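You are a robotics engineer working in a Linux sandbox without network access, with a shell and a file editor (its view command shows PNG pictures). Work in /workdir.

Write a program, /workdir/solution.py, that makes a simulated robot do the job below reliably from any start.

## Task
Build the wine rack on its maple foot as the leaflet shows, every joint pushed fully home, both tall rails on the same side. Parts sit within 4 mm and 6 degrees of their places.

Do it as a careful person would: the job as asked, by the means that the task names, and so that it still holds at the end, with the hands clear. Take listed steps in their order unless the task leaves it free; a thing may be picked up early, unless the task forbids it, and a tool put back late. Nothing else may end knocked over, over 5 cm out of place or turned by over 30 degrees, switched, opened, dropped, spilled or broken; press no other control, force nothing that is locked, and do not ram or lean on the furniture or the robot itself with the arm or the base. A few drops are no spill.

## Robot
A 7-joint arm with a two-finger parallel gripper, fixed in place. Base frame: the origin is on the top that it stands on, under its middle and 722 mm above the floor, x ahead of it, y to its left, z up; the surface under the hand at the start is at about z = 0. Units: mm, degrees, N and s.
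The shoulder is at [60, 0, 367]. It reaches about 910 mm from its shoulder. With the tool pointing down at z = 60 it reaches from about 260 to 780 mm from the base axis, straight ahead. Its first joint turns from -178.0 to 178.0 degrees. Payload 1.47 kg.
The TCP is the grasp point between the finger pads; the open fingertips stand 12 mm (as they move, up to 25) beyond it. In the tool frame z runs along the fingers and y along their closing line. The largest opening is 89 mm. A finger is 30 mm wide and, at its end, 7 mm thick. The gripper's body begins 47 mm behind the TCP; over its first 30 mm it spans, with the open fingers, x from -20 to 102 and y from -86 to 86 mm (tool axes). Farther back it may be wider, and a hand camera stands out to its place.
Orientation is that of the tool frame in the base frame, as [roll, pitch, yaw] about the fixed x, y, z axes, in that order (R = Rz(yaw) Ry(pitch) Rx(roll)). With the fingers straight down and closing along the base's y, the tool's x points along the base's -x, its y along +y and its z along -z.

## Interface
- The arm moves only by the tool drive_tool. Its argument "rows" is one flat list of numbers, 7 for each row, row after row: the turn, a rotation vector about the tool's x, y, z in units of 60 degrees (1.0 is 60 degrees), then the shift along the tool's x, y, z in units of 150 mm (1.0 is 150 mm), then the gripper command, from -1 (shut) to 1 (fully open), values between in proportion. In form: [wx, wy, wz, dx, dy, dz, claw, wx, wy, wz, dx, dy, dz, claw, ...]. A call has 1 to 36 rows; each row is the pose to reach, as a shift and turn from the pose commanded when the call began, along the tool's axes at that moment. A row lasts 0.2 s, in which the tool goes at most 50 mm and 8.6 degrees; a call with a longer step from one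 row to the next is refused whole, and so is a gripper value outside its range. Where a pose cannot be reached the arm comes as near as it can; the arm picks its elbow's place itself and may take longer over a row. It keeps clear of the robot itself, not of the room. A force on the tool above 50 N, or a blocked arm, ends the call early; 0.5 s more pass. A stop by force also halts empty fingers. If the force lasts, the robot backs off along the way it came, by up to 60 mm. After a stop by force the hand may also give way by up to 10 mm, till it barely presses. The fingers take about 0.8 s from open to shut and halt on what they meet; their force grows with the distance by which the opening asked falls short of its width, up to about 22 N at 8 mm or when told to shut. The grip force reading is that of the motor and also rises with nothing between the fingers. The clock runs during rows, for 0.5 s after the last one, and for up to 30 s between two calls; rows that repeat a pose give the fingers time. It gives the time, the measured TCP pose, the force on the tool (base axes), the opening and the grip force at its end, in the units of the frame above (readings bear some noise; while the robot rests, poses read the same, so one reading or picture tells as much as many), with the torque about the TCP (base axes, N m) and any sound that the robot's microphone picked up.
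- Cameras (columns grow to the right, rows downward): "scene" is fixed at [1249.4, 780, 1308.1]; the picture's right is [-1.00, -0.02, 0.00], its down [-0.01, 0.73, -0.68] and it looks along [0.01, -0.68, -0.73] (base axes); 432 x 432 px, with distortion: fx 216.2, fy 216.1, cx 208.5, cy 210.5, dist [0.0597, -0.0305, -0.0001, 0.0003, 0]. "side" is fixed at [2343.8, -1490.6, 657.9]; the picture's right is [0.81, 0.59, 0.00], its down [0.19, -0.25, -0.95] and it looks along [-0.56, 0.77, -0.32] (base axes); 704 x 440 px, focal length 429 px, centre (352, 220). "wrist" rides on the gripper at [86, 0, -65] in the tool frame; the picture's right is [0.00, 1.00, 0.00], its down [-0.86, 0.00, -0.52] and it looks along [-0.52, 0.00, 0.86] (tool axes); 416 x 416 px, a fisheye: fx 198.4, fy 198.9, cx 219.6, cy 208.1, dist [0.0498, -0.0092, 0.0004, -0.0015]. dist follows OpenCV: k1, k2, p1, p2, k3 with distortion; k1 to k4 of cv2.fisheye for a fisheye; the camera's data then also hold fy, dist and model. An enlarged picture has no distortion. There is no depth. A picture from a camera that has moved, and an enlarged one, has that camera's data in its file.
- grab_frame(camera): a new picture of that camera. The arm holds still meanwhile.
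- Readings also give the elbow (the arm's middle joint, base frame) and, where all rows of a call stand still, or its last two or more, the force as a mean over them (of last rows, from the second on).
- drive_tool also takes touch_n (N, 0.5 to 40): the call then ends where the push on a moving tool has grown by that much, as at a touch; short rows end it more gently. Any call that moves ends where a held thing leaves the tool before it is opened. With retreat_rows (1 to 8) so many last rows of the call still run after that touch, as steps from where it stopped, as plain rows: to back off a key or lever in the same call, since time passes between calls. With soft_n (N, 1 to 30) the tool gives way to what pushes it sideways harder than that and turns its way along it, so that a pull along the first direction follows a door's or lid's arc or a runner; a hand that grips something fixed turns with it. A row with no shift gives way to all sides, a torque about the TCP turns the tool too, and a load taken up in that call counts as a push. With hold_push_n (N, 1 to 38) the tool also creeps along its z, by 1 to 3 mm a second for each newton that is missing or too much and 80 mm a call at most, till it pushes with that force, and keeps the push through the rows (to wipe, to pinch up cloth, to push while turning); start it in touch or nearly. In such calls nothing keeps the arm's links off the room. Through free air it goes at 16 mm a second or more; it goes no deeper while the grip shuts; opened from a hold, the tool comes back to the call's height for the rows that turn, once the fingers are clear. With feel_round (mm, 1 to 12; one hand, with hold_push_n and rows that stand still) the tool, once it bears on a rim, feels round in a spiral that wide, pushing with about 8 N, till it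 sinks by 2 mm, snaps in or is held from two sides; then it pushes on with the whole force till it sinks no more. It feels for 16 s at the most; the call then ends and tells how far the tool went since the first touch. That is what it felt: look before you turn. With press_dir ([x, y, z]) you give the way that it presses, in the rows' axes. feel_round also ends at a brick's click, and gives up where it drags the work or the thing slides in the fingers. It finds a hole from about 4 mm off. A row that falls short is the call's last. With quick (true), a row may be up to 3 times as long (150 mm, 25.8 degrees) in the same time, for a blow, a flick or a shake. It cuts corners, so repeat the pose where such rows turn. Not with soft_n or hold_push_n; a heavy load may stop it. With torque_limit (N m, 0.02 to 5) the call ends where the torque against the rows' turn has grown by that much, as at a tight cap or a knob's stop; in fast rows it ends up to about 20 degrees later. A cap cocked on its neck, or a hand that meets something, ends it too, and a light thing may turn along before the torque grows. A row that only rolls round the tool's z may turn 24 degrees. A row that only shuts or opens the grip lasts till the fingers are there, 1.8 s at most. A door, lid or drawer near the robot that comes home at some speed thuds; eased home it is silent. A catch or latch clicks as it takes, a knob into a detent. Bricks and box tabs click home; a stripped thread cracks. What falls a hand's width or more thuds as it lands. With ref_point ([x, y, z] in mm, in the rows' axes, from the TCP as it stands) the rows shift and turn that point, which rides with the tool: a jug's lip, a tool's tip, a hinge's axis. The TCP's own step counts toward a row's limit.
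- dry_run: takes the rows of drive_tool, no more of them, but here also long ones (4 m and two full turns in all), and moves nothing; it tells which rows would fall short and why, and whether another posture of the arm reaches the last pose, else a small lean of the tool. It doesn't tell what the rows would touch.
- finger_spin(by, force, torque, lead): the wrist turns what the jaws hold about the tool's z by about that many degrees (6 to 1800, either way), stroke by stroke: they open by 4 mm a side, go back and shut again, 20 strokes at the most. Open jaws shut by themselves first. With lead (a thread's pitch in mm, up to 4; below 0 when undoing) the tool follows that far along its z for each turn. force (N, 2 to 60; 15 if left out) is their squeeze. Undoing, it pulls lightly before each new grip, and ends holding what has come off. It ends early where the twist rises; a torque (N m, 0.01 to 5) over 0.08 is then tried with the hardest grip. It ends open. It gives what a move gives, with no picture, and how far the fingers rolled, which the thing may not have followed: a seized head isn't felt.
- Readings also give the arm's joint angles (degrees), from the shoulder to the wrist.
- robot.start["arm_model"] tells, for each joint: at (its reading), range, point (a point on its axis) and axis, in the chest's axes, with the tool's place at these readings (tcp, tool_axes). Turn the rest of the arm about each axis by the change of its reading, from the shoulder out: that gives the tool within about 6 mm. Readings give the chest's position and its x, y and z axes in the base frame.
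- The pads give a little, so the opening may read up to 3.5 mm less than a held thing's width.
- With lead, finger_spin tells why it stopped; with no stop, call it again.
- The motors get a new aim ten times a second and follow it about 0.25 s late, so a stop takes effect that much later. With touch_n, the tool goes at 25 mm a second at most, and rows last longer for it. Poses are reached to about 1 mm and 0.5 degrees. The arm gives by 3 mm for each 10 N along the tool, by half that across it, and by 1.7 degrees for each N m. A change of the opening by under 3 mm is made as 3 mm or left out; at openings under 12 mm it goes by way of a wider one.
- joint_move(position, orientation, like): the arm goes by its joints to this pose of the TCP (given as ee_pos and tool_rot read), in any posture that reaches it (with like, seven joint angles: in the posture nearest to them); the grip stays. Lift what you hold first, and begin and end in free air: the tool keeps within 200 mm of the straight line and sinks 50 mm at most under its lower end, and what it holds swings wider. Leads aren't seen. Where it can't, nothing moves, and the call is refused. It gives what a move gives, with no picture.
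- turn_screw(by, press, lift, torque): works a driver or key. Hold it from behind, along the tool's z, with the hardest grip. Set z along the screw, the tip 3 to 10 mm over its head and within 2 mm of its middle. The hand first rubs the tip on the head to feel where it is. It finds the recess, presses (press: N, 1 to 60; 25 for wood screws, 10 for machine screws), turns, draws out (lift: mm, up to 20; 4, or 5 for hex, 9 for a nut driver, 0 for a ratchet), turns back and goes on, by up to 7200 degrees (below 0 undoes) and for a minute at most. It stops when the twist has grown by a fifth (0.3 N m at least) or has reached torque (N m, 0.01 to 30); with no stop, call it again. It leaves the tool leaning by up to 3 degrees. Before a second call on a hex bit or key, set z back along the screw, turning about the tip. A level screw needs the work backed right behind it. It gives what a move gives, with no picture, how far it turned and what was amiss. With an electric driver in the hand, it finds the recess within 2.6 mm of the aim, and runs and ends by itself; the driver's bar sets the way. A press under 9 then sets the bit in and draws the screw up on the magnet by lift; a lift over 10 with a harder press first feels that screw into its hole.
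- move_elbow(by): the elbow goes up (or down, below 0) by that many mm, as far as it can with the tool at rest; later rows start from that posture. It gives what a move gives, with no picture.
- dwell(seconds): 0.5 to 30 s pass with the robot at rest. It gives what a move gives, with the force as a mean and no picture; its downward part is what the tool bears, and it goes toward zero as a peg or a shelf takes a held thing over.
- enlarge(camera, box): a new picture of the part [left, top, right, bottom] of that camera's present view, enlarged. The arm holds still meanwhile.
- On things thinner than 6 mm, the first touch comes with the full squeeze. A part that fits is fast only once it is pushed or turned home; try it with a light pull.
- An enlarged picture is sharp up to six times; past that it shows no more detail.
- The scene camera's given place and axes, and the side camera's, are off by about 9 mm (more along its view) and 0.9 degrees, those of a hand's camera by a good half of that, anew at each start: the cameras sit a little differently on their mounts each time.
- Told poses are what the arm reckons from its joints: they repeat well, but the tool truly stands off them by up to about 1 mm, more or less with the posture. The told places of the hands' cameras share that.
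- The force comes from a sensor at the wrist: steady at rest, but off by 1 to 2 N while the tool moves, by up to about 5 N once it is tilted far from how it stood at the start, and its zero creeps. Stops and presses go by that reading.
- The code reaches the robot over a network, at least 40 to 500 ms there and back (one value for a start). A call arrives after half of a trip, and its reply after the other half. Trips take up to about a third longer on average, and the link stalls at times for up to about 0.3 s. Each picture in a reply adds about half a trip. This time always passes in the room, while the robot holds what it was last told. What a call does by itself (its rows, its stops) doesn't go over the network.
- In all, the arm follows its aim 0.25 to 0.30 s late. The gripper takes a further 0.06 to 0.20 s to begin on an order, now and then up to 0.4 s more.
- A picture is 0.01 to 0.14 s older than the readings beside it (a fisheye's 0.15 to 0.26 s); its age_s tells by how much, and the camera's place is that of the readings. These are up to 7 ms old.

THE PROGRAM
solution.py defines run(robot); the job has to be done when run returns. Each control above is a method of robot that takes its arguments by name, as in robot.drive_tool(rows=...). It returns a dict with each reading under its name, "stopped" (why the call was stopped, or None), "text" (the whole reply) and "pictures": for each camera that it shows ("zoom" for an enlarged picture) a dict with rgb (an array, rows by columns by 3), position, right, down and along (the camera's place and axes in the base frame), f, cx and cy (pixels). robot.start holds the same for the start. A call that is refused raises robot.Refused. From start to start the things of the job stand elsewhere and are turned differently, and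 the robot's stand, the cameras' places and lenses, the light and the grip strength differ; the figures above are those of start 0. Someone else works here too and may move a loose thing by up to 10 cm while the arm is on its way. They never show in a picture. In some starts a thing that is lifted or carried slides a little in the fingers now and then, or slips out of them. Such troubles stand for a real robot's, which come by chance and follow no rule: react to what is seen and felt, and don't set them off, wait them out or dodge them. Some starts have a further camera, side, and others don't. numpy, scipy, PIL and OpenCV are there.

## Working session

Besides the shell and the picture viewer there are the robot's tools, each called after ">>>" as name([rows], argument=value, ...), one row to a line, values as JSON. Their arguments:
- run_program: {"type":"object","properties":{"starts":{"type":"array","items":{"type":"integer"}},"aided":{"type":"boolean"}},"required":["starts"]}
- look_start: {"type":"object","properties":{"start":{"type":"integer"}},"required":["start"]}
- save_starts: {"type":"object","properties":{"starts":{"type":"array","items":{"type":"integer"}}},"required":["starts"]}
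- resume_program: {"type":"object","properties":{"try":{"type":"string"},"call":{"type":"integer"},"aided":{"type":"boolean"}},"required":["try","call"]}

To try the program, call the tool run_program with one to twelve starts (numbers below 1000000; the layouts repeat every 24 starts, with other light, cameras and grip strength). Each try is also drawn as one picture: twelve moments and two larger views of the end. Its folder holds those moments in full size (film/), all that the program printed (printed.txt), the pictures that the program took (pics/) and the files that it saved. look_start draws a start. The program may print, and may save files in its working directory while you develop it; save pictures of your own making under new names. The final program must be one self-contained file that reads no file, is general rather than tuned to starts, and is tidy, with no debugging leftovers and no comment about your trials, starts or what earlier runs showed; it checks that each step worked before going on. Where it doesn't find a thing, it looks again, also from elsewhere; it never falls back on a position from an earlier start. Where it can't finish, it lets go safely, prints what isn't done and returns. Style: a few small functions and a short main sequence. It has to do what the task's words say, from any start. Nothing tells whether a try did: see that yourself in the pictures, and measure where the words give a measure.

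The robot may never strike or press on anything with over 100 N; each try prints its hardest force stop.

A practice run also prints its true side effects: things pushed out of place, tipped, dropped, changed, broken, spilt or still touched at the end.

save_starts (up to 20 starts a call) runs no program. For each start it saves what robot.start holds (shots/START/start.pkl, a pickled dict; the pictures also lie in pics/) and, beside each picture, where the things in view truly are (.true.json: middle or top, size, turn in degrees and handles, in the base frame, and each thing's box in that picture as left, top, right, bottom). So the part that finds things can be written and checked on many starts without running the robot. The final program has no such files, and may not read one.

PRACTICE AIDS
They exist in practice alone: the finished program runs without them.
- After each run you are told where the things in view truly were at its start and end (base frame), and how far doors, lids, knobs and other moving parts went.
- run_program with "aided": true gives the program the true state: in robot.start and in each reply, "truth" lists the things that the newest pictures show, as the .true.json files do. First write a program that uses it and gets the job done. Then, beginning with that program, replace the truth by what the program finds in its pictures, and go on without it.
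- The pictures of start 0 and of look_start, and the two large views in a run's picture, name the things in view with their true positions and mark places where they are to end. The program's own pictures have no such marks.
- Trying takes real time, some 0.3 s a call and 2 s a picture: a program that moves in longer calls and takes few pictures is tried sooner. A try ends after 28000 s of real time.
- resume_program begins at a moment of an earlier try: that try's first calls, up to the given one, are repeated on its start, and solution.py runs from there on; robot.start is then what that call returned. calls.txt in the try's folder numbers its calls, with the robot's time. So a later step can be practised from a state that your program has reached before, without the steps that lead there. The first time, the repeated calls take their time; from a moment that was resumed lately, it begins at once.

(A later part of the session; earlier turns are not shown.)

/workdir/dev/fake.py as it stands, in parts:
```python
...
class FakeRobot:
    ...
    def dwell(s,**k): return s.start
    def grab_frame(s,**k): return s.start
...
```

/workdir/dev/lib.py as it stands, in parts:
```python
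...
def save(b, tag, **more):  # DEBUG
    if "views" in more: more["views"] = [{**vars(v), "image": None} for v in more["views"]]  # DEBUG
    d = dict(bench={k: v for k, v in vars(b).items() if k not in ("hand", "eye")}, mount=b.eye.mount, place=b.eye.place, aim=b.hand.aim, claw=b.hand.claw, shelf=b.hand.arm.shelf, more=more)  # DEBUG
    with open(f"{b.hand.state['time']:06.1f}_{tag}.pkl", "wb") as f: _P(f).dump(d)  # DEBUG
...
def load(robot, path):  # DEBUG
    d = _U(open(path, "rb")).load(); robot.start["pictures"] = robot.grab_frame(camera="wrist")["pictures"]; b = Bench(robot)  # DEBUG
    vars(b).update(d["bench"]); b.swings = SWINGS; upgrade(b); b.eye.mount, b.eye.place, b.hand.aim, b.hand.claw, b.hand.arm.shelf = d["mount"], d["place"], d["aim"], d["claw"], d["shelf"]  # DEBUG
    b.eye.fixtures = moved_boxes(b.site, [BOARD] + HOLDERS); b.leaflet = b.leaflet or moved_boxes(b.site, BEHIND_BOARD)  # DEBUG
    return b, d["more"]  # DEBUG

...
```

>>> run_program(starts=[7008,7009,7010,7011,7012,7013,7014,7015,7016,7017,7018,7019])

```text
start 7008: the program ran to its end; ended at 1106 s after 589 calls; force stops 0; side effects: none; picture: runs/107_start7008/film.png
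truly, at the start (base frame, mm): tall notched rail middle [375.0, -585.0, 45.0], turned 180.0 degrees; low scalloped rail middle [375.0, -641.0, 35.0], turned 180.0 degrees; notched maple runner middle [346.0, -203.0, 25.0], turned -91.0 degrees; tall notched rail middle [375.0, -697.0, 45.0], turned 180.0 degrees; low scalloped rail middle [375.0, -753.0, 35.0], turned 180.0 degrees; notched maple runner middle [375.0, -143.0, 25.0], turned 90.0 degrees; turned walnut post middle [480.0, -22.0, 89.0], turned 90.0 degrees; red finial middle [249.0, -63.0, 27.0], turned 15.0 degrees; turned walnut post middle [410.0, -22.0, 89.0], turned 90.0 degrees; red finial middle [526.0, -158.0, 27.0], turned -174.0 degrees; turned walnut post middle [340.0, -22.0, 89.0], turned 90.0 degrees; red finial middle [455.0, -85.0, 27.0], turned 143.0 degrees; turned walnut post middle [270.0, -22.0, 89.0], turned 90.0 degrees; red finial middle [156.0, -116.0, 12.0], turned 25.0 degrees
truly, at the end (base frame, mm): tall notched rail middle [404.0, -389.0, 45.0], turned 90.0 degrees; low scalloped rail middle [284.0, -389.0, 35.0], turned 90.0 degrees; notched maple runner middle [344.0, -519.0, 146.0], turned -90.0 degrees; tall notched rail middle [404.0, -389.0, 166.0], turned -90.0 degrees; low scalloped rail middle [284.0, -389.0, 156.0], turned -90.0 degrees; notched maple runner middle [345.0, -259.0, 146.0], turned 90.0 degrees; turned walnut post middle [437.0, -519.0, 97.0], turned 31.0 degrees; red finial middle [252.0, -518.0, 174.0], turned -46.0 degrees; turned walnut post middle [438.0, -259.0, 97.0], turned 60.0 degrees; red finial middle [437.0, -519.0, 174.0], turned -98.0 degrees; turned walnut post middle [251.0, -518.0, 97.0], turned 24.0 degrees; red finial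 middle [437.0, -259.0, 174.0], turned 145.0 degrees; turned walnut post middle [252.0, -259.0, 97.0], turned 23.0 degrees; red finial middle [252.0, -258.0, 174.0], turned 150.0 degrees; maple rack foot middle [344.0, -388.0, 25.0], turned 90.0 degrees; wine rack parts board middle [375.0, -390.0, 15.0], turned 90.0 degrees
Trying again: a finial is not where it was
The rack is built.

start 7009: the program ran to its end; ended at 745 s after 496 calls; force stops 0; side effects: none; picture: runs/107_start7009/film.png
truly, at the start (base frame, mm): tall notched rail middle [679.0, -148.0, 45.0], turned -135.0 degrees; low scalloped rail middle [755.0, -185.0, 35.0], turned -135.0 degrees; notched maple runner middle [587.0, 159.0, 25.0], turned -143.0 degrees; tall notched rail middle [758.0, -228.0, 45.0], turned -135.0 degrees; low scalloped rail middle [798.0, -267.0, 35.0], turned -135.0 degrees; notched maple runner middle [365.0, 99.0, 25.0], turned 125.0 degrees; turned walnut post middle [355.0, 324.0, 89.0], turned 135.0 degrees; red finial middle [440.0, 287.0, 27.0], turned 121.0 degrees; turned walnut post middle [305.0, 274.0, 89.0], turned 135.0 degrees; red finial middle [247.0, 153.0, 27.0], turned 56.0 degrees; turned walnut post middle [256.0, 225.0, 89.0], turned 135.0 degrees; red finial middle [300.0, 180.0, 27.0], turned 135.0 degrees; turned walnut post middle [206.0, 175.0, 89.0], turned 135.0 degrees; red finial middle [274.0, 105.0, 27.0], turned 53.0 degrees; wine rack leaflet middle [324.0, -303.0, 133.0], turned 129.0 degrees; maple rack foot middle [520.0, -32.0, 25.0], turned 135.0 degrees
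truly, at the end (base frame, mm): tall notched rail middle [561.0, 12.0, 45.0], turned 135.0 degrees; low scalloped rail middle [476.0, -73.0, 35.0], turned -45.0 degrees; notched maple runner middle [611.0, -122.0, 146.0], turned -45.0 degrees; tall notched rail middle [561.0, 12.0, 166.0], turned -45.0 degrees; low scalloped rail middle [476.0, -73.0, 156.0], turned -45.0 degrees; notched maple runner middle [427.0, 61.0, 146.0], turned 135.0 degrees; turned walnut post middle [676.0, -57.0, 97.0], turned 91.0 degrees; red finial middle [677.0, -56.0, 174.0], turned 121.0 degrees; turned walnut post middle [492.0, 127.0, 97.0], turned 105.0 degrees; red finial middle [361.0, -4.0, 174.0], turned 36.0 degrees; turned walnut post middle [545.0, -188.0, 97.0], turned 77.0 degrees; red finial middle [493.0, 127.0, 174.0], turned 136.0 degrees; turned walnut post middle [361.0, -4.0, 97.0], turned 91.0 degrees; red finial middle [546.0, -188.0, 174.0], turned 37.0 degrees; maple rack foot middle [518.0, -31.0, 25.0], turned 135.0 degrees; wine rack parts board middle [541.0, -11.0, 15.0], turned 135.0 degrees
The rack is built.

start 7010: the program ran to its end; ended at 966 s after 571 calls; force stops 0; side effects: none; picture: runs/107_start7010/film.png
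truly, at the start (base frame, mm): tall notched rail middle [375.0, -585.0, 45.0], turned 180.0 degrees; low scalloped rail middle [375.0, -641.0, 35.0], turned 180.0 degrees; notched maple runner middle [375.0, -200.0, 25.0], turned 90.0 degrees; tall notched rail middle [375.0, -697.0, 45.0], turned 180.0 degrees; low scalloped rail middle [375.0, -753.0, 35.0], turned 180.0 degrees; notched maple runner middle [375.0, -143.0, 25.0], turned 90.0 degrees; turned walnut post middle [480.0, -22.0, 89.0], turned 90.0 degrees; red finial middle [522.0, -10.0, 27.0], turned -174.0 degrees; turned walnut post middle [410.0, -22.0, 89.0], turned 90.0 degrees; red finial middle [239.0, -179.0, 27.0], turned 2.0 degrees; turned walnut post middle [340.0, -22.0, 89.0], turned 90.0 degrees; red finial middle [386.0, -71.0, 27.0], turned 140.0 degrees; turned walnut post middle [270.0, -22.0, 89.0], turned 90.0 degrees; red finial middle [281.0, 22.0, 15.0], turned -147.0 degrees; wine rack leaflet middle [3.0, -417.0, 133.0], turned 101.0 degrees; maple rack foot middle [345.0, -390.0, 25.0], turned 90.0 degrees
truly, at the end (base frame, mm): tall notched rail middle [404.0, -389.0, 45.0], turned 90.0 degrees; low scalloped rail middle [284.0, -389.0, 35.0], turned 90.0 degrees; notched maple runner middle [344.0, -519.0, 146.0], turned 90.0 degrees; tall notched rail middle [404.0, -389.0, 166.0], turned -90.0 degrees; low scalloped rail middle [284.0, -389.0, 156.0], turned -90.0 degrees; notched maple runner middle [344.0, -259.0, 146.0], turned 90.0 degrees; turned walnut post middle [437.0, -519.0, 97.0], turned 31.0 degrees; red finial middle [250.0, -519.0, 174.0], turned -177.0 degrees; turned walnut post middle [436.0, -259.0, 97.0], turned 70.0 degrees; turned walnut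 post middle [251.0, -519.0, 97.0], turned 14.0 degrees; red finial middle [437.0, -518.0, 174.0], turned 142.0 degrees; turned walnut post middle [251.0, -259.0, 97.0], turned 32.0 degrees; red finial middle [251.0, -258.0, 174.0], turned -88.0 degrees; maple rack foot middle [343.0, -388.0, 25.0], turned 90.0 degrees; wine rack parts board middle [375.0, -390.0, 15.0], turned 90.0 degrees
Trying again: a runner is not in the fingers
The rack is built.

start 7011: the program ran to its end; ended at 798 s after 489 calls; force stops 0; side effects: none; picture: runs/107_start7011/film.png
truly, at the start (base frame, mm): tall notched rail middle [679.0, -148.0, 45.0], turned -135.0 degrees; low scalloped rail middle [718.0, -188.0, 35.0], turned -135.0 degrees; notched maple runner middle [588.0, 147.0, 25.0], turned -145.0 degrees; tall notched rail middle [758.0, -228.0, 45.0], turned -135.0 degrees; low scalloped rail middle [798.0, -267.0, 35.0], turned -135.0 degrees; notched maple runner middle [366.0, 164.0, 25.0], turned 135.0 degrees; turned walnut post middle [355.0, 324.0, 89.0], turned 135.0 degrees; red finial middle [474.0, 184.0, 27.0], turned 138.0 degrees; turned walnut post middle [305.0, 274.0, 89.0], turned 135.0 degrees; red finial middle [376.0, 369.0, 27.0], turned 160.0 degrees; turned walnut post middle [256.0, 225.0, 89.0], turned 135.0 degrees; red finial middle [269.0, 53.0, 27.0], turned 178.0 degrees; turned walnut post middle [206.0, 175.0, 89.0], turned 135.0 degrees; red finial middle [259.0, 155.0, 27.0], turned -8.0 degrees
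truly, at the end (base frame, mm): tall notched rail middle [561.0, 11.0, 45.0], turned 135.0 degrees; low scalloped rail middle [475.0, -74.0, 35.0], turned 135.0 degrees; notched maple runner middle [610.0, -124.0, 146.0], turned -45.0 degrees; tall notched rail middle [561.0, 11.0, 166.0], turned -45.0 degrees; low scalloped rail middle [476.0, -73.0, 156.0], turned -45.0 degrees; notched maple runner middle [427.0, 61.0, 146.0], turned 135.0 degrees; turned walnut post middle [676.0, -58.0, 97.0], turned 90.0 degrees; red finial middle [676.0, -58.0, 174.0], turned 109.0 degrees; turned walnut post middle [493.0, 126.0, 97.0], turned 104.0 degrees; red finial middle [492.0, 127.0, 174.0], turned 143.0 degrees; turned walnut post middle [544.0, -189.0, 97.0], turned 78.0 degrees; red finial middle [543.0, -189.0, 174.0], turned 164.0 degrees; turned walnut post middle [361.0, -4.0, 97.0], turned 90.0 degrees; red finial middle [361.0, -4.0, 174.0], turned -21.0 degrees; maple rack foot middle [518.0, -31.0, 25.0], turned 135.0 degrees; wine rack parts board middle [541.0, -11.0, 15.0], turned 135.0 degrees
The rack is built.

start 7012: the program ran to its end; ended at 765 s after 510 calls; force stops 0; side effects: none; picture: runs/107_start7012/film.png
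truly, at the start (base frame, mm): tall notched rail middle [375.0, -585.0, 45.0], turned 180.0 degrees; low scalloped rail middle [375.0, -641.0, 35.0], turned 180.0 degrees; notched maple runner middle [375.0, -200.0, 25.0], turned 90.0 degrees; tall notched rail middle [375.0, -697.0, 45.0], turned 180.0 degrees; low scalloped rail middle [375.0, -753.0, 35.0], turned 180.0 degrees; notched maple runner middle [375.0, -143.0, 25.0], turned 90.0 degrees; turned walnut post middle [480.0, -22.0, 89.0], turned 90.0 degrees; red finial middle [496.0, -352.0, 27.0], turned -47.0 degrees; turned walnut post middle [410.0, -22.0, 89.0], turned 90.0 degrees; red finial middle [547.0, -11.0, 15.0], turned 22.0 degrees; turned walnut post middle [340.0, -22.0, 89.0], turned 90.0 degrees; red finial middle [518.0, -171.0, 27.0], turned -25.0 degrees; turned walnut post middle [270.0, -22.0, 89.0], turned 90.0 degrees; red finial middle [220.0, -142.0, 27.0], turned 41.0 degrees; wine rack parts board middle [375.0, -390.0, 15.0], turned 90.0 degrees; maple rack foot middle [345.0, -390.0, 25.0], turned 90.0 degrees
truly, at the end (base frame, mm): tall notched rail middle [404.0, -389.0, 45.0], turned 90.0 degrees; low scalloped rail middle [285.0, -389.0, 35.0], turned 90.0 degrees; notched maple runner middle [345.0, -519.0, 146.0], turned 90.0 degrees; tall notched rail middle [405.0, -389.0, 166.0], turned -90.0 degrees; low scalloped rail middle [285.0, -389.0, 156.0], turned -90.0 degrees; notched maple runner middle [345.0, -259.0, 146.0], turned 90.0 degrees; turned walnut post middle [438.0, -519.0, 97.0], turned 32.0 degrees; red finial middle [438.0, -519.0, 174.0], turned -17.0 degrees; turned walnut post middle [438.0, -259.0, 97.0], turned 54.0 degrees; red finial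 middle [252.0, -519.0, 174.0], turned -129.0 degrees; turned walnut post middle [252.0, -519.0, 97.0], turned 13.0 degrees; red finial middle [438.0, -259.0, 174.0], turned -34.0 degrees; turned walnut post middle [252.0, -259.0, 97.0], turned 31.0 degrees; red finial middle [252.0, -259.0, 174.0], turned 44.0 degrees; maple rack foot middle [344.0, -389.0, 25.0], turned 90.0 degrees; wine rack parts board middle [375.0, -390.0, 15.0], turned 90.0 degrees
The rack is built.

start 7013: the program ran to its end; ended at 912 s after 509 calls; force stops 0; side effects: none; picture: runs/107_start7013/film.png
truly, at the start (base frame, mm): tall notched rail middle [608.0, -78.0, 45.0], turned -135.0 degrees; low scalloped rail middle [648.0, -117.0, 35.0], turned -135.0 degrees; notched maple runner middle [336.0, 195.0, 25.0], turned 135.0 degrees; tall notched rail middle [687.0, -157.0, 45.0], turned -135.0 degrees; low scalloped rail middle [727.0, -196.0, 35.0], turned -135.0 degrees; notched maple runner middle [295.0, 235.0, 25.0], turned 135.0 degrees; turned walnut post middle [284.0, 395.0, 89.0], turned 135.0 degrees; red finial middle [505.0, 226.0, 27.0], turned 180.0 degrees; turned walnut post middle [235.0, 345.0, 89.0], turned 135.0 degrees; red finial middle [312.0, 430.0, 27.0], turned -68.0 degrees; turned walnut post middle [185.0, 296.0, 89.0], turned 135.0 degrees; red finial middle [457.0, 255.0, 27.0], turned -15.0 degrees; turned walnut post middle [136.0, 246.0, 89.0], turned 135.0 degrees; red finial middle [419.0, 337.0, 27.0], turned 86.0 degrees; maple rack foot middle [449.0, 39.0, 25.0], turned 135.0 degrees; wine rack parts board middle [470.0, 60.0, 15.0], turned 135.0 degrees
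truly, at the end (base frame, mm): tall notched rail middle [490.0, 82.0, 45.0], turned 135.0 degrees; low scalloped rail middle [405.0, -3.0, 35.0], turned -45.0 degrees; notched maple runner middle [540.0, -52.0, 146.0], turned 135.0 degrees; tall notched rail middle [489.0, 82.0, 166.0], turned -45.0 degrees; low scalloped rail middle [405.0, -3.0, 156.0], turned -45.0 degrees; notched maple runner middle [355.0, 132.0, 146.0], turned 135.0 degrees; turned walnut post middle [605.0, 14.0, 97.0], turned 76.0 degrees; red finial middle [605.0, 14.0, 174.0], turned -179.0 degrees; turned walnut post middle [421.0, 197.0, 97.0], turned 105.0 degrees; red finial middle [289.0, 66.0, 174.0], turned 150.0 degrees; turned walnut post middle [474.0, -118.0, 97.0], turned 58.0 degrees; red finial middle [421.0, 198.0, 174.0], turned 0.0 degrees; turned walnut post middle [289.0, 66.0, 97.0], turned 75.0 degrees; red finial middle [474.0, -118.0, 174.0], turned 55.0 degrees; maple rack foot middle [447.0, 40.0, 25.0], turned 135.0 degrees; wine rack parts board middle [470.0, 60.0, 15.0], turned 135.0 degrees
The rack is built.

start 7014: the program ran to its end; ended at 950 s after 534 calls; force stops 0; side effects: none; picture: runs/107_start7014/film.png
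truly, at the start (base frame, mm): tall notched rail middle [679.0, -148.0, 45.0], turned -135.0 degrees; low scalloped rail middle [718.0, -188.0, 35.0], turned -135.0 degrees; notched maple runner middle [406.0, 124.0, 25.0], turned 135.0 degrees; tall notched rail middle [758.0, -228.0, 45.0], turned -135.0 degrees; low scalloped rail middle [798.0, -267.0, 35.0], turned -135.0 degrees; notched maple runner middle [366.0, 164.0, 25.0], turned 135.0 degrees; turned walnut post middle [355.0, 324.0, 89.0], turned 135.0 degrees; red finial middle [439.0, 291.0, 27.0], turned 23.0 degrees; turned walnut post middle [305.0, 274.0, 89.0], turned 135.0 degrees; red finial middle [601.0, 86.0, 27.0], turned 148.0 degrees; turned walnut post middle [256.0, 225.0, 89.0], turned 135.0 degrees; red finial middle [246.0, 130.0, 27.0], turned -134.0 degrees; turned walnut post middle [206.0, 175.0, 89.0], turned 135.0 degrees; red finial middle [521.0, 168.0, 27.0], turned -113.0 degrees; maple rack foot middle [520.0, -32.0, 25.0], turned 135.0 degrees; wine rack parts board middle [541.0, -11.0, 15.0], turned 135.0 degrees
truly, at the end (base frame, mm): tall notched rail middle [562.0, 11.0, 45.0], turned 135.0 degrees; low scalloped rail middle [477.0, -73.0, 35.0], turned 135.0 degrees; notched maple runner middle [611.0, -123.0, 146.0], turned 135.0 degrees; tall notched rail middle [562.0, 12.0, 166.0], turned -45.0 degrees; low scalloped rail middle [477.0, -73.0, 156.0], turned -45.0 degrees; notched maple runner middle [428.0, 61.0, 146.0], turned 135.0 degrees; turned walnut post middle [677.0, -57.0, 97.0], turned 90.0 degrees; red finial middle [546.0, -188.0, 174.0], turned 21.0 degrees; turned walnut post middle [493.0, 127.0, 97.0], turned 104.0 degrees; red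 finial middle [677.0, -57.0, 174.0], turned 163.0 degrees; turned walnut post middle [546.0, -188.0, 97.0], turned 75.0 degrees; red finial middle [362.0, -4.0, 174.0], turned -148.0 degrees; turned walnut post middle [362.0, -5.0, 97.0], turned 89.0 degrees; red finial middle [493.0, 127.0, 174.0], turned -81.0 degrees; maple rack foot middle [519.0, -31.0, 25.0], turned 135.0 degrees; wine rack parts board middle [541.0, -11.0, 15.0], turned 135.0 degrees
Trying again: a runner is not where it was
The rack is built.

start 7015: the program ran to its end; ended at 979 s after 623 calls; force stops 0; side effects: none; picture: runs/107_start7015/film.png
truly, at the start (base frame, mm): tall notched rail middle [679.0, -148.0, 45.0], turned -135.0 degrees; low scalloped rail middle [718.0, -188.0, 35.0], turned -135.0 degrees; notched maple runner middle [406.0, 124.0, 25.0], turned 135.0 degrees; tall notched rail middle [758.0, -228.0, 45.0], turned -135.0 degrees; low scalloped rail middle [798.0, -267.0, 35.0], turned -135.0 degrees; notched maple runner middle [366.0, 164.0, 25.0], turned 135.0 degrees; turned walnut post middle [355.0, 324.0, 89.0], turned 135.0 degrees; red finial middle [541.0, 154.0, 27.0], turned -122.0 degrees; turned walnut post middle [305.0, 274.0, 89.0], turned 135.0 degrees; red finial middle [305.0, -20.0, 15.0], turned 134.0 degrees; turned walnut post middle [256.0, 225.0, 89.0], turned 135.0 degrees; red finial middle [385.0, 292.0, 27.0], turned -176.0 degrees; turned walnut post middle [206.0, 175.0, 89.0], turned 135.0 degrees; red finial middle [255.0, 58.0, 27.0], turned -164.0 degrees; wine rack leaflet middle [278.0, -240.0, 133.0], turned 133.0 degrees; maple rack foot middle [520.0, -32.0, 25.0], turned 135.0 degrees
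truly, at the end (base frame, mm): tall notched rail middle [560.0, 12.0, 45.0], turned 135.0 degrees; low scalloped rail middle [476.0, -73.0, 35.0], turned 135.0 degrees; notched maple runner middle [609.0, -123.0, 146.0], turned 135.0 degrees; tall notched rail middle [560.0, 12.0, 166.0], turned -45.0 degrees; low scalloped rail middle [475.0, -73.0, 156.0], turned -45.0 degrees; notched maple runner middle [426.0, 62.0, 146.0], turned 135.0 degrees; turned walnut post middle [675.0, -57.0, 97.0], turned 91.0 degrees; red finial middle [675.0, -57.0, 174.0], turned 106.0 degrees; turned walnut post middle [492.0, 127.0, 97.0], turned 117.0 degrees; red finial middle [492.0, 127.0, 174.0], turned 102.0 degrees; turned walnut post middle [544.0, -188.0, 97.0], turned 76.0 degrees; red finial middle [543.0, -188.0, 174.0], turned -117.0 degrees; turned walnut post middle [360.0, -4.0, 97.0], turned 95.0 degrees; red finial middle [360.0, -4.0, 174.0], turned -150.0 degrees; maple rack foot middle [518.0, -31.0, 25.0], turned 135.0 degrees; wine rack parts board middle [541.0, -10.0, 15.0], turned 135.0 degrees
Trying again: a finial has turned in the fingers
Trying again: the arm was stopped on its way: stopped in row 11: the held thing left the tool; the commanded pose is now the measured one
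The rack is built.

start 7016: the program ran to its end; ended at 997 s after 572 calls; force stops 0; side effects: none; picture: runs/107_start7016/film.png
truly, at the start (base frame, mm): tall notched rail middle [375.0, -585.0, 45.0], turned 180.0 degrees; low scalloped rail middle [372.0, -670.0, 35.0], turned 0.0 degrees; notched maple runner middle [375.0, -200.0, 25.0], turned 90.0 degrees; tall notched rail middle [375.0, -697.0, 45.0], turned 180.0 degrees; low scalloped rail middle [375.0, -753.0, 35.0], turned 180.0 degrees; notched maple runner middle [446.0, -95.0, 25.0], turned -85.0 degrees; turned walnut post middle [480.0, -22.0, 89.0], turned 90.0 degrees; red finial middle [261.0, -97.0, 27.0], turned 147.0 degrees; turned walnut post middle [410.0, -22.0, 89.0], turned 90.0 degrees; red finial middle [515.0, -259.0, 27.0], turned -152.0 degrees; turned walnut post middle [340.0, -22.0, 89.0], turned 90.0 degrees; red finial middle [379.0, 43.0, 12.0], turned -28.0 degrees; turned walnut post middle [270.0, -22.0, 89.0], turned 90.0 degrees; red finial middle [203.0, -99.0, 15.0], turned 104.0 degrees; maple rack foot middle [345.0, -390.0, 25.0], turned 90.0 degrees; wine rack parts board middle [375.0, -390.0, 15.0], turned 90.0 degrees
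truly, at the end (base frame, mm): tall notched rail middle [405.0, -389.0, 45.0], turned 90.0 degrees; low scalloped rail middle [285.0, -388.0, 35.0], turned -90.0 degrees; notched maple runner middle [345.0, -519.0, 146.0], turned 90.0 degrees; tall notched rail middle [405.0, -389.0, 166.0], turned 90.0 degrees; low scalloped rail middle [285.0, -389.0, 156.0], turned -90.0 degrees; notched maple runner middle [346.0, -259.0, 146.0], turned -90.0 degrees; turned walnut post middle [438.0, -519.0, 97.0], turned 31.0 degrees; red finial middle [439.0, -259.0, 174.0], turned 161.0 degrees; turned walnut post middle [438.0, -259.0, 97.0], turned 59.0 degrees; red finial middle [438.0, -519.0, 174.0], turned -137.0 degrees; turned walnut post middle [252.0, -518.0, 97.0], turned 15.0 degrees; red finial middle [252.0, -259.0, 174.0], turned -14.0 degrees; turned walnut post middle [252.0, -259.0, 97.0], turned 33.0 degrees; red finial middle [252.0, -518.0, 174.0], turned 75.0 degrees; maple rack foot middle [345.0, -388.0, 25.0], turned 90.0 degrees; wine rack parts board middle [375.0, -390.0, 15.0], turned 90.0 degrees
The rack is built.

start 7017: the program ran to its end; ended at 895 s after 522 calls; force stops 0; side effects: none; picture: runs/107_start7017/film.png
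truly, at the start (base frame, mm): tall notched rail middle [375.0, -585.0, 45.0], turned 180.0 degrees; low scalloped rail middle [375.0, -641.0, 35.0], turned 180.0 degrees; notched maple runner middle [375.0, -200.0, 25.0], turned 90.0 degrees; tall notched rail middle [375.0, -697.0, 45.0], turned 180.0 degrees; low scalloped rail middle [375.0, -753.0, 35.0], turned 180.0 degrees; notched maple runner middle [352.0, -155.0, 25.0], turned 90.0 degrees; turned walnut post middle [480.0, -22.0, 89.0], turned 90.0 degrees; red finial middle [505.0, -246.0, 27.0], turned 166.0 degrees; turned walnut post middle [410.0, -22.0, 89.0], turned 90.0 degrees; red finial middle [221.0, -102.0, 27.0], turned 53.0 degrees; turned walnut post middle [340.0, -22.0, 89.0], turned 90.0 degrees; red finial middle [498.0, -159.0, 27.0], turned -89.0 degrees; turned walnut post middle [270.0, -22.0, 89.0], turned 90.0 degrees; red finial middle [207.0, 20.0, 15.0], turned 100.0 degrees; wine rack leaflet middle [90.0, -453.0, 133.0], turned 91.0 degrees; maple rack foot middle [345.0, -390.0, 25.0], turned 90.0 degrees
truly, at the end (base frame, mm): tall notched rail middle [404.0, -388.0, 45.0], turned 90.0 degrees; low scalloped rail middle [284.0, -388.0, 35.0], turned 90.0 degrees; notched maple runner middle [344.0, -518.0, 146.0], turned 90.0 degrees; tall notched rail middle [404.0, -388.0, 166.0], turned -90.0 degrees; low scalloped rail middle [284.0, -388.0, 156.0], turned -90.0 degrees; notched maple runner middle [344.0, -258.0, 146.0], turned -90.0 degrees; turned walnut post middle [437.0, -518.0, 97.0], turned 32.0 degrees; red finial middle [437.0, -518.0, 174.0], turned 150.0 degrees; turned walnut post middle [437.0, -258.0, 97.0], turned 60.0 degrees; red finial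 middle [251.0, -519.0, 174.0], turned 39.0 degrees; turned walnut post middle [251.0, -518.0, 97.0], turned 14.0 degrees; red finial middle [437.0, -258.0, 174.0], turned -89.0 degrees; turned walnut post middle [251.0, -259.0, 97.0], turned 46.0 degrees; red finial middle [251.0, -258.0, 174.0], turned 88.0 degrees; maple rack foot middle [344.0, -388.0, 25.0], turned 90.0 degrees; wine rack parts board middle [375.0, -390.0, 15.0], turned 90.0 degrees
The rack is built.

start 7018: the program ran to its end; ended at 764 s after 508 calls; force stops 0; side effects: none; picture: runs/107_start7018/film.png
truly, at the start (base frame, mm): tall notched rail middle [375.0, -585.0, 45.0], turned 180.0 degrees; low scalloped rail middle [375.0, -641.0, 35.0], turned 180.0 degrees; notched maple runner middle [301.0, -203.0, 25.0], turned 96.0 degrees; tall notched rail middle [375.0, -697.0, 45.0], turned 180.0 degrees; low scalloped rail middle [375.0, -753.0, 35.0], turned 180.0 degrees; notched maple runner middle [375.0, -143.0, 25.0], turned 90.0 degrees; turned walnut post middle [480.0, -22.0, 89.0], turned 90.0 degrees; red finial middle [531.0, -108.0, 27.0], turned -36.0 degrees; turned walnut post middle [410.0, -22.0, 89.0], turned 90.0 degrees; turned walnut post middle [340.0, -22.0, 89.0], turned 90.0 degrees; red finial middle [552.0, -322.0, 12.0], turned -75.0 degrees; turned walnut post middle [270.0, -22.0, 89.0], turned 90.0 degrees; red finial middle [486.0, -75.0, 27.0], turned 100.0 degrees; wine rack leaflet middle [15.0, -376.0, 133.0], turned 99.0 degrees; maple rack foot middle [345.0, -390.0, 25.0], turned 90.0 degrees; wine rack parts board middle [375.0, -390.0, 15.0], turned 90.0 degrees
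truly, at the end (base frame, mm): tall notched rail middle [403.0, -389.0, 45.0], turned 90.0 degrees; low scalloped rail middle [283.0, -389.0, 35.0], turned 90.0 degrees; notched maple runner middle [344.0, -259.0, 146.0], turned 90.0 degrees; tall notched rail middle [403.0, -389.0, 166.0], turned -90.0 degrees; low scalloped rail middle [283.0, -389.0, 156.0], turned -90.0 degrees; notched maple runner middle [343.0, -519.0, 146.0], turned 90.0 degrees; turned walnut post middle [436.0, -519.0, 97.0], turned 37.0 degrees; red finial middle [250.0, -519.0, 174.0], turned -35.0 degrees; turned walnut post middle [436.0, -259.0, 97.0], turned 60.0 degrees; red finial middle [437.0, -259.0, 174.0], turned -101.0 degrees; turned walnut post middle [250.0, -519.0, 97.0], turned 15.0 degrees; red finial middle [436.0, -519.0, 174.0], turned 62.0 degrees; turned walnut post middle [251.0, -258.0, 97.0], turned 45.0 degrees; red finial middle [251.0, -258.0, 174.0], turned -51.0 degrees; maple rack foot middle [343.0, -389.0, 25.0], turned 90.0 degrees; wine rack parts board middle [375.0, -390.0, 15.0], turned 90.0 degrees
The rack is built.

start 7019: the program ran to its end; ended at 798 s after 502 calls; force stops 0; side effects: none; picture: runs/107_start7019/film.png
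truly, at the start (base frame, mm): tall notched rail middle [679.0, -148.0, 45.0], turned -135.0 degrees; low scalloped rail middle [718.0, -188.0, 35.0], turned -135.0 degrees; notched maple runner middle [406.0, 124.0, 25.0], turned 135.0 degrees; tall notched rail middle [758.0, -228.0, 45.0], turned -135.0 degrees; low scalloped rail middle [798.0, -267.0, 35.0], turned -135.0 degrees; notched maple runner middle [366.0, 164.0, 25.0], turned 135.0 degrees; turned walnut post middle [355.0, 324.0, 89.0], turned 135.0 degrees; red finial middle [559.0, 134.0, 27.0], turned 135.0 degrees; turned walnut post middle [305.0, 274.0, 89.0], turned 135.0 degrees; red finial middle [407.0, 340.0, 27.0], turned 78.0 degrees; turned walnut post middle [256.0, 225.0, 89.0], turned 135.0 degrees; red finial middle [535.0, 214.0, 27.0], turned 37.0 degrees; turned walnut post middle [206.0, 175.0, 89.0], turned 135.0 degrees; red finial middle [224.0, 83.0, 27.0], turned 100.0 degrees; wine rack parts board middle [541.0, -11.0, 15.0], turned 135.0 degrees; maple rack foot middle [520.0, -32.0, 25.0], turned 135.0 degrees
truly, at the end (base frame, mm): tall notched rail middle [561.0, 11.0, 45.0], turned 135.0 degrees; low scalloped rail middle [476.0, -74.0, 35.0], turned 135.0 degrees; notched maple runner middle [611.0, -123.0, 146.0], turned 135.0 degrees; tall notched rail middle [561.0, 11.0, 166.0], turned -45.0 degrees; low scalloped rail middle [476.0, -74.0, 156.0], turned -45.0 degrees; notched maple runner middle [427.0, 61.0, 146.0], turned 135.0 degrees; turned walnut post middle [677.0, -58.0, 97.0], turned 90.0 degrees; red finial middle [677.0, -58.0, 174.0], turned 164.0 degrees; turned walnut post middle [493.0, 126.0, 97.0], turned 104.0 degrees; red finial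 middle [545.0, -189.0, 174.0], turned 62.0 degrees; turned walnut post middle [545.0, -189.0, 97.0], turned 78.0 degrees; red finial middle [493.0, 126.0, 174.0], turned 41.0 degrees; turned walnut post middle [361.0, -5.0, 97.0], turned 90.0 degrees; red finial middle [362.0, -5.0, 174.0], turned -174.0 degrees; maple rack foot middle [519.0, -31.0, 25.0], turned 135.0 degrees; wine rack parts board middle [541.0, -11.0, 15.0], turned 135.0 degrees
The rack is built.
```

View /workdir/runs/107_start7010/film.png

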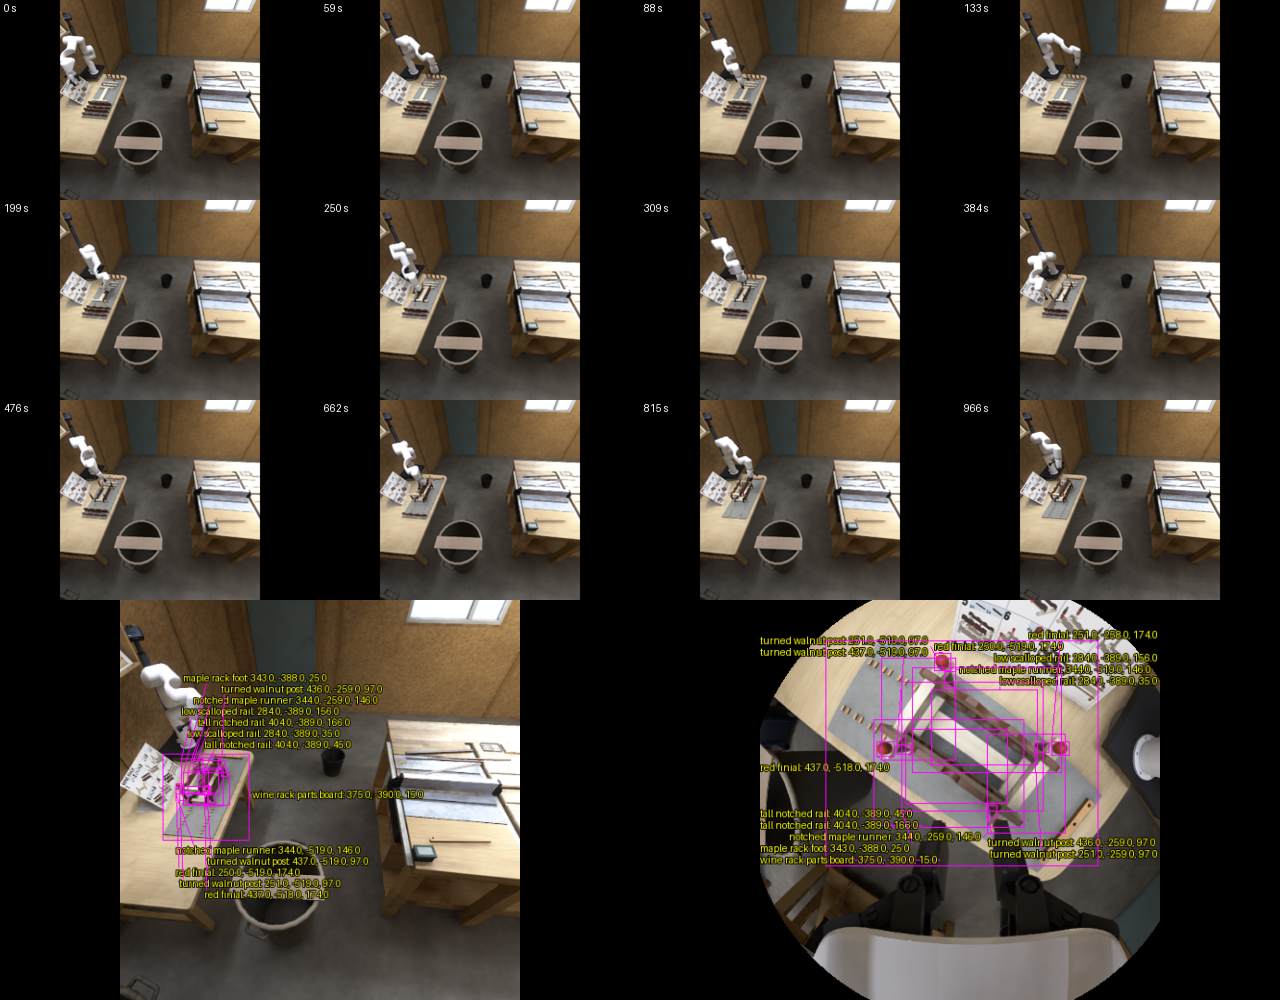

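```bash
cd /workdir && ls runs/107_start7010 runs/107_start7010/film; ls runs/107_start7010/pics | tail -12; tail -25 runs/107_start7010/calls.txt | cut -c1-220; cat runs/107_start7010/printed.txt
```

```text
runs/107_start7010:
calls.txt
film
film.png
pics
printed.txt
solution.py

runs/107_start7010/film:
00_0s.png
01_59s.png
02_88s.png
03_133s.png
04_199s.png
05_250s.png
06_309s.png
07_384s.png
08_476s.png
09_662s.png
10_815s.png
11_966s.png
569_zoom.json
569_zoom.png
577_zoom.json
577_zoom.png
586_zoom.json
586_zoom.png
603_zoom.json
603_zoom.png
604_zoom.json
604_zoom.png
613_zoom.json
613_zoom.png
547 930.2 s drive_tool
548 931.7 s drive_tool
549 933.0 s drive_tool
550 934.7 s drive_tool
551 936.4 s joint_move
552 938.7 s joint_move
553 940.2 s joint_move
554 941.6 s joint_move
555 942.9 s joint_move
556 944.1 s dwell
557 944.2 s enlarge
558 944.5 s enlarge
559 946.8 s drive_tool
560 950.5 s drive_tool
561 951.8 s drive_tool
562 952.7 s drive_tool
563 954.9 s drive_tool
564 956.2 s drive_tool
565 957.3 s dwell
566 957.5 s enlarge
567 958.8 s dwell
568 960.7 s joint_move
569 962.3 s joint_move
570 964.6 s joint_move
571 966.2 s joint_move
Trying again: a runner is not in the fingers
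The rack is built.
```

```bash
cd /workdir && python - <<'E'
from PIL import Image
import glob, json, os
a=Image.open('runs/107_start7010/film.png').convert('RGB').crop((940,770,1060,880)).resize((600,550),Image.LANCZOS)
b=Image.open('runs/106_start6014/film.png').convert('RGB').crop((940,770,1060,880)).resize((600,550),Image.LANCZOS)
im=Image.new('RGB',(1200,550)); im.paste(a,(0,0)); im.paste(b,(600,0)); im.save('/tmp/c7010.png')
fs=sorted(glob.glob('runs/107_start7010/pics/*_zoom.png'))[-18:]
from PIL import ImageDraw
im=Image.new('RGB',(6*260,3*260))
for i,f in enumerate(fs):
    p=Image.open(f).convert('RGB').resize((260,260)); j=json.load(open(f[:-4]+'.json'))
    ImageDraw.Draw(p).text((3,3),os.path.basename(f)+' '+str([round(v) for v in j['position']]),fill=(255,255,0))
    im.paste(p,(260*(i%6),260*(i//6)))
im.save('/tmp/z7010.png')
print(Image.open('runs/107_start7010/film/11_966s.png').size)
E
```

```text
(640, 400)
```

View /tmp/c7010.png

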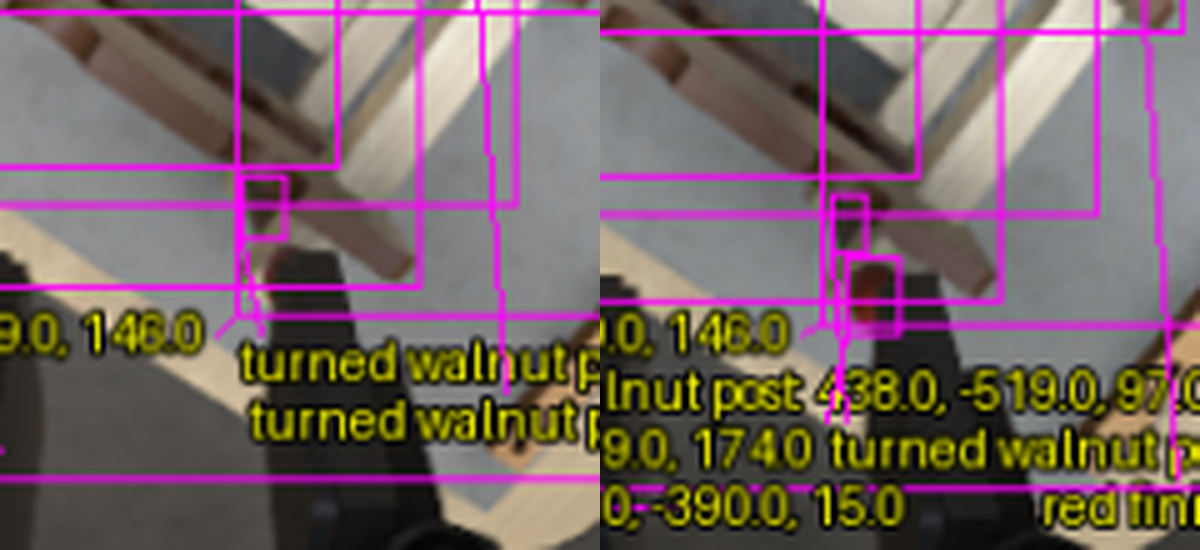

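View /tmp/z7010.png

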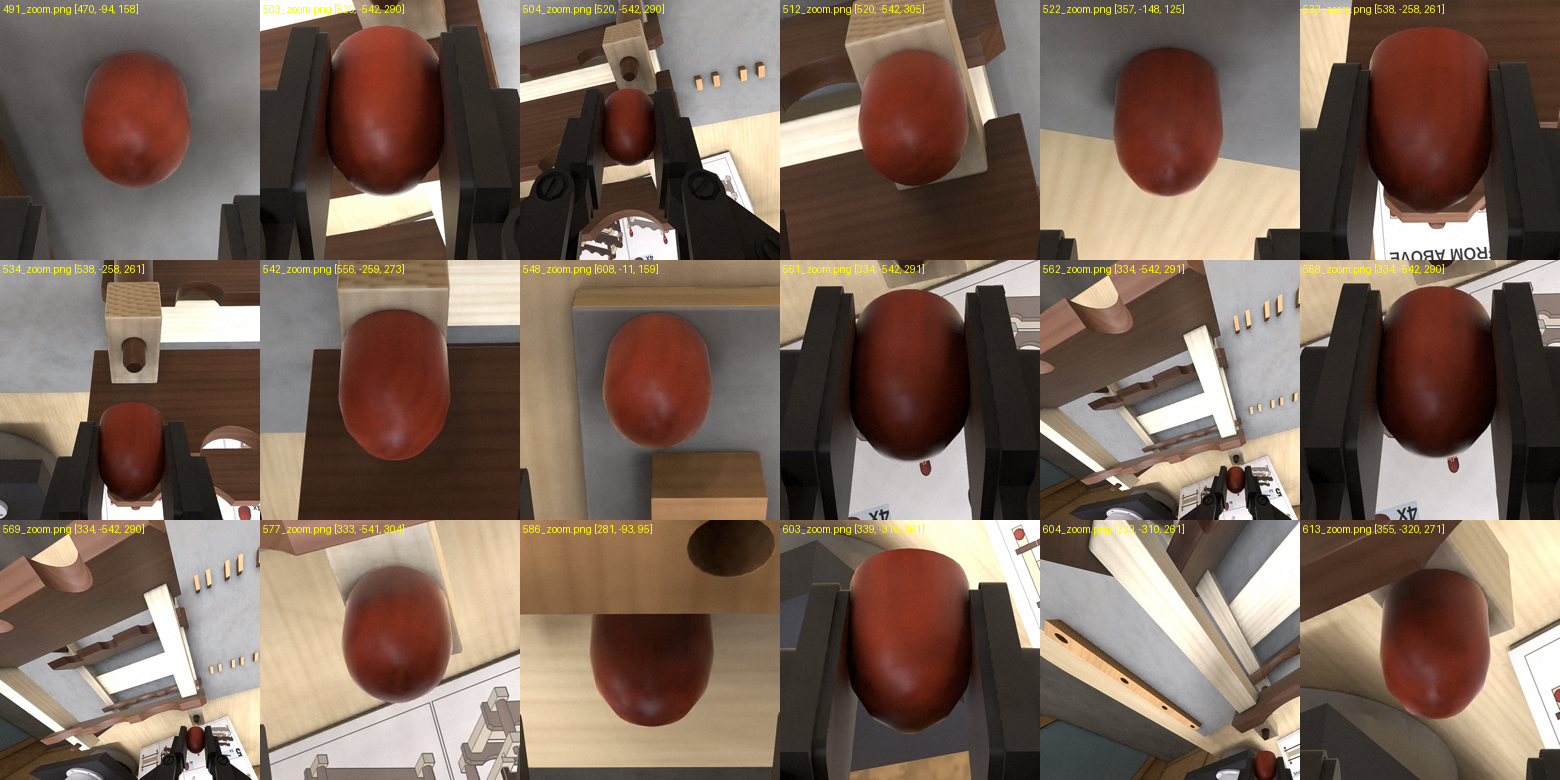

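```bash
cd /workdir && cmp solution.py dev/old/final_106.py && cat > solution.py <<'E'
def run(robot):
    rows = []
    for i in range(1, 4):
        rows += [0, 0, 0, 0.1 * i, 0.1 * i, 0, 1]
    robot.drive_tool(rows=rows)
    robot.dwell(seconds=0.5)
    robot.grab_frame(camera="wrist")
E
```

```text
(no output)
```

>>> resume_program(try="107_start7010", call=571)

```text
start 7010: the program ran to its end; ended at 970 s after 3 calls; force stops 0; side effects: none; picture: runs/108_start7010/film.png
truly, at the start (base frame, mm): tall notched rail middle [375.0, -585.0, 45.0], turned 180.0 degrees; low scalloped rail middle [375.0, -641.0, 35.0], turned 180.0 degrees; notched maple runner middle [375.0, -200.0, 25.0], turned 90.0 degrees; tall notched rail middle [375.0, -697.0, 45.0], turned 180.0 degrees; low scalloped rail middle [375.0, -753.0, 35.0], turned 180.0 degrees; notched maple runner middle [375.0, -143.0, 25.0], turned 90.0 degrees; turned walnut post middle [480.0, -22.0, 89.0], turned 90.0 degrees; red finial middle [522.0, -10.0, 27.0], turned -174.0 degrees; turned walnut post middle [410.0, -22.0, 89.0], turned 90.0 degrees; red finial middle [239.0, -179.0, 27.0], turned 2.0 degrees; turned walnut post middle [340.0, -22.0, 89.0], turned 90.0 degrees; red finial middle [386.0, -71.0, 27.0], turned 140.0 degrees; turned walnut post middle [270.0, -22.0, 89.0], turned 90.0 degrees; red finial middle [281.0, 22.0, 15.0], turned -147.0 degrees; wine rack leaflet middle [3.0, -417.0, 133.0], turned 101.0 degrees; maple rack foot middle [345.0, -390.0, 25.0], turned 90.0 degrees
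truly, at the end (base frame, mm): tall notched rail middle [404.0, -389.0, 45.0], turned 90.0 degrees; low scalloped rail middle [284.0, -389.0, 35.0], turned 90.0 degrees; notched maple runner middle [344.0, -519.0, 146.0], turned 90.0 degrees; tall notched rail middle [404.0, -389.0, 166.0], turned -90.0 degrees; low scalloped rail middle [284.0, -389.0, 156.0], turned -90.0 degrees; notched maple runner middle [344.0, -259.0, 146.0], turned 90.0 degrees; turned walnut post middle [437.0, -519.0, 97.0], turned 31.0 degrees; red finial middle [250.0, -519.0, 174.0], turned -177.0 degrees; turned walnut post middle [436.0, -259.0, 97.0], turned 70.0 degrees; red finial middle [436.0, -259.0, 174.0], turned -16.0 degrees; turned walnut post middle [251.0, -519.0, 97.0], turned 14.0 degrees; red finial middle [437.0, -518.0, 174.0], turned 142.0 degrees; turned walnut post middle [251.0, -259.0, 97.0], turned 32.0 degrees; red finial middle [251.0, -258.0, 174.0], turned -88.0 degrees; maple rack foot middle [343.0, -388.0, 25.0], turned 90.0 degrees; wine rack parts board middle [375.0, -390.0, 15.0], turned 90.0 degrees
```

```bash
cd /workdir && cp dev/old/final_106.py solution.py && cmp solution.py runs/107_start7010/solution.py && cmp solution.py runs/106_start6012/solution.py && echo restored && wc -l solution.py
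```

```text
restored
1774 solution.py
```

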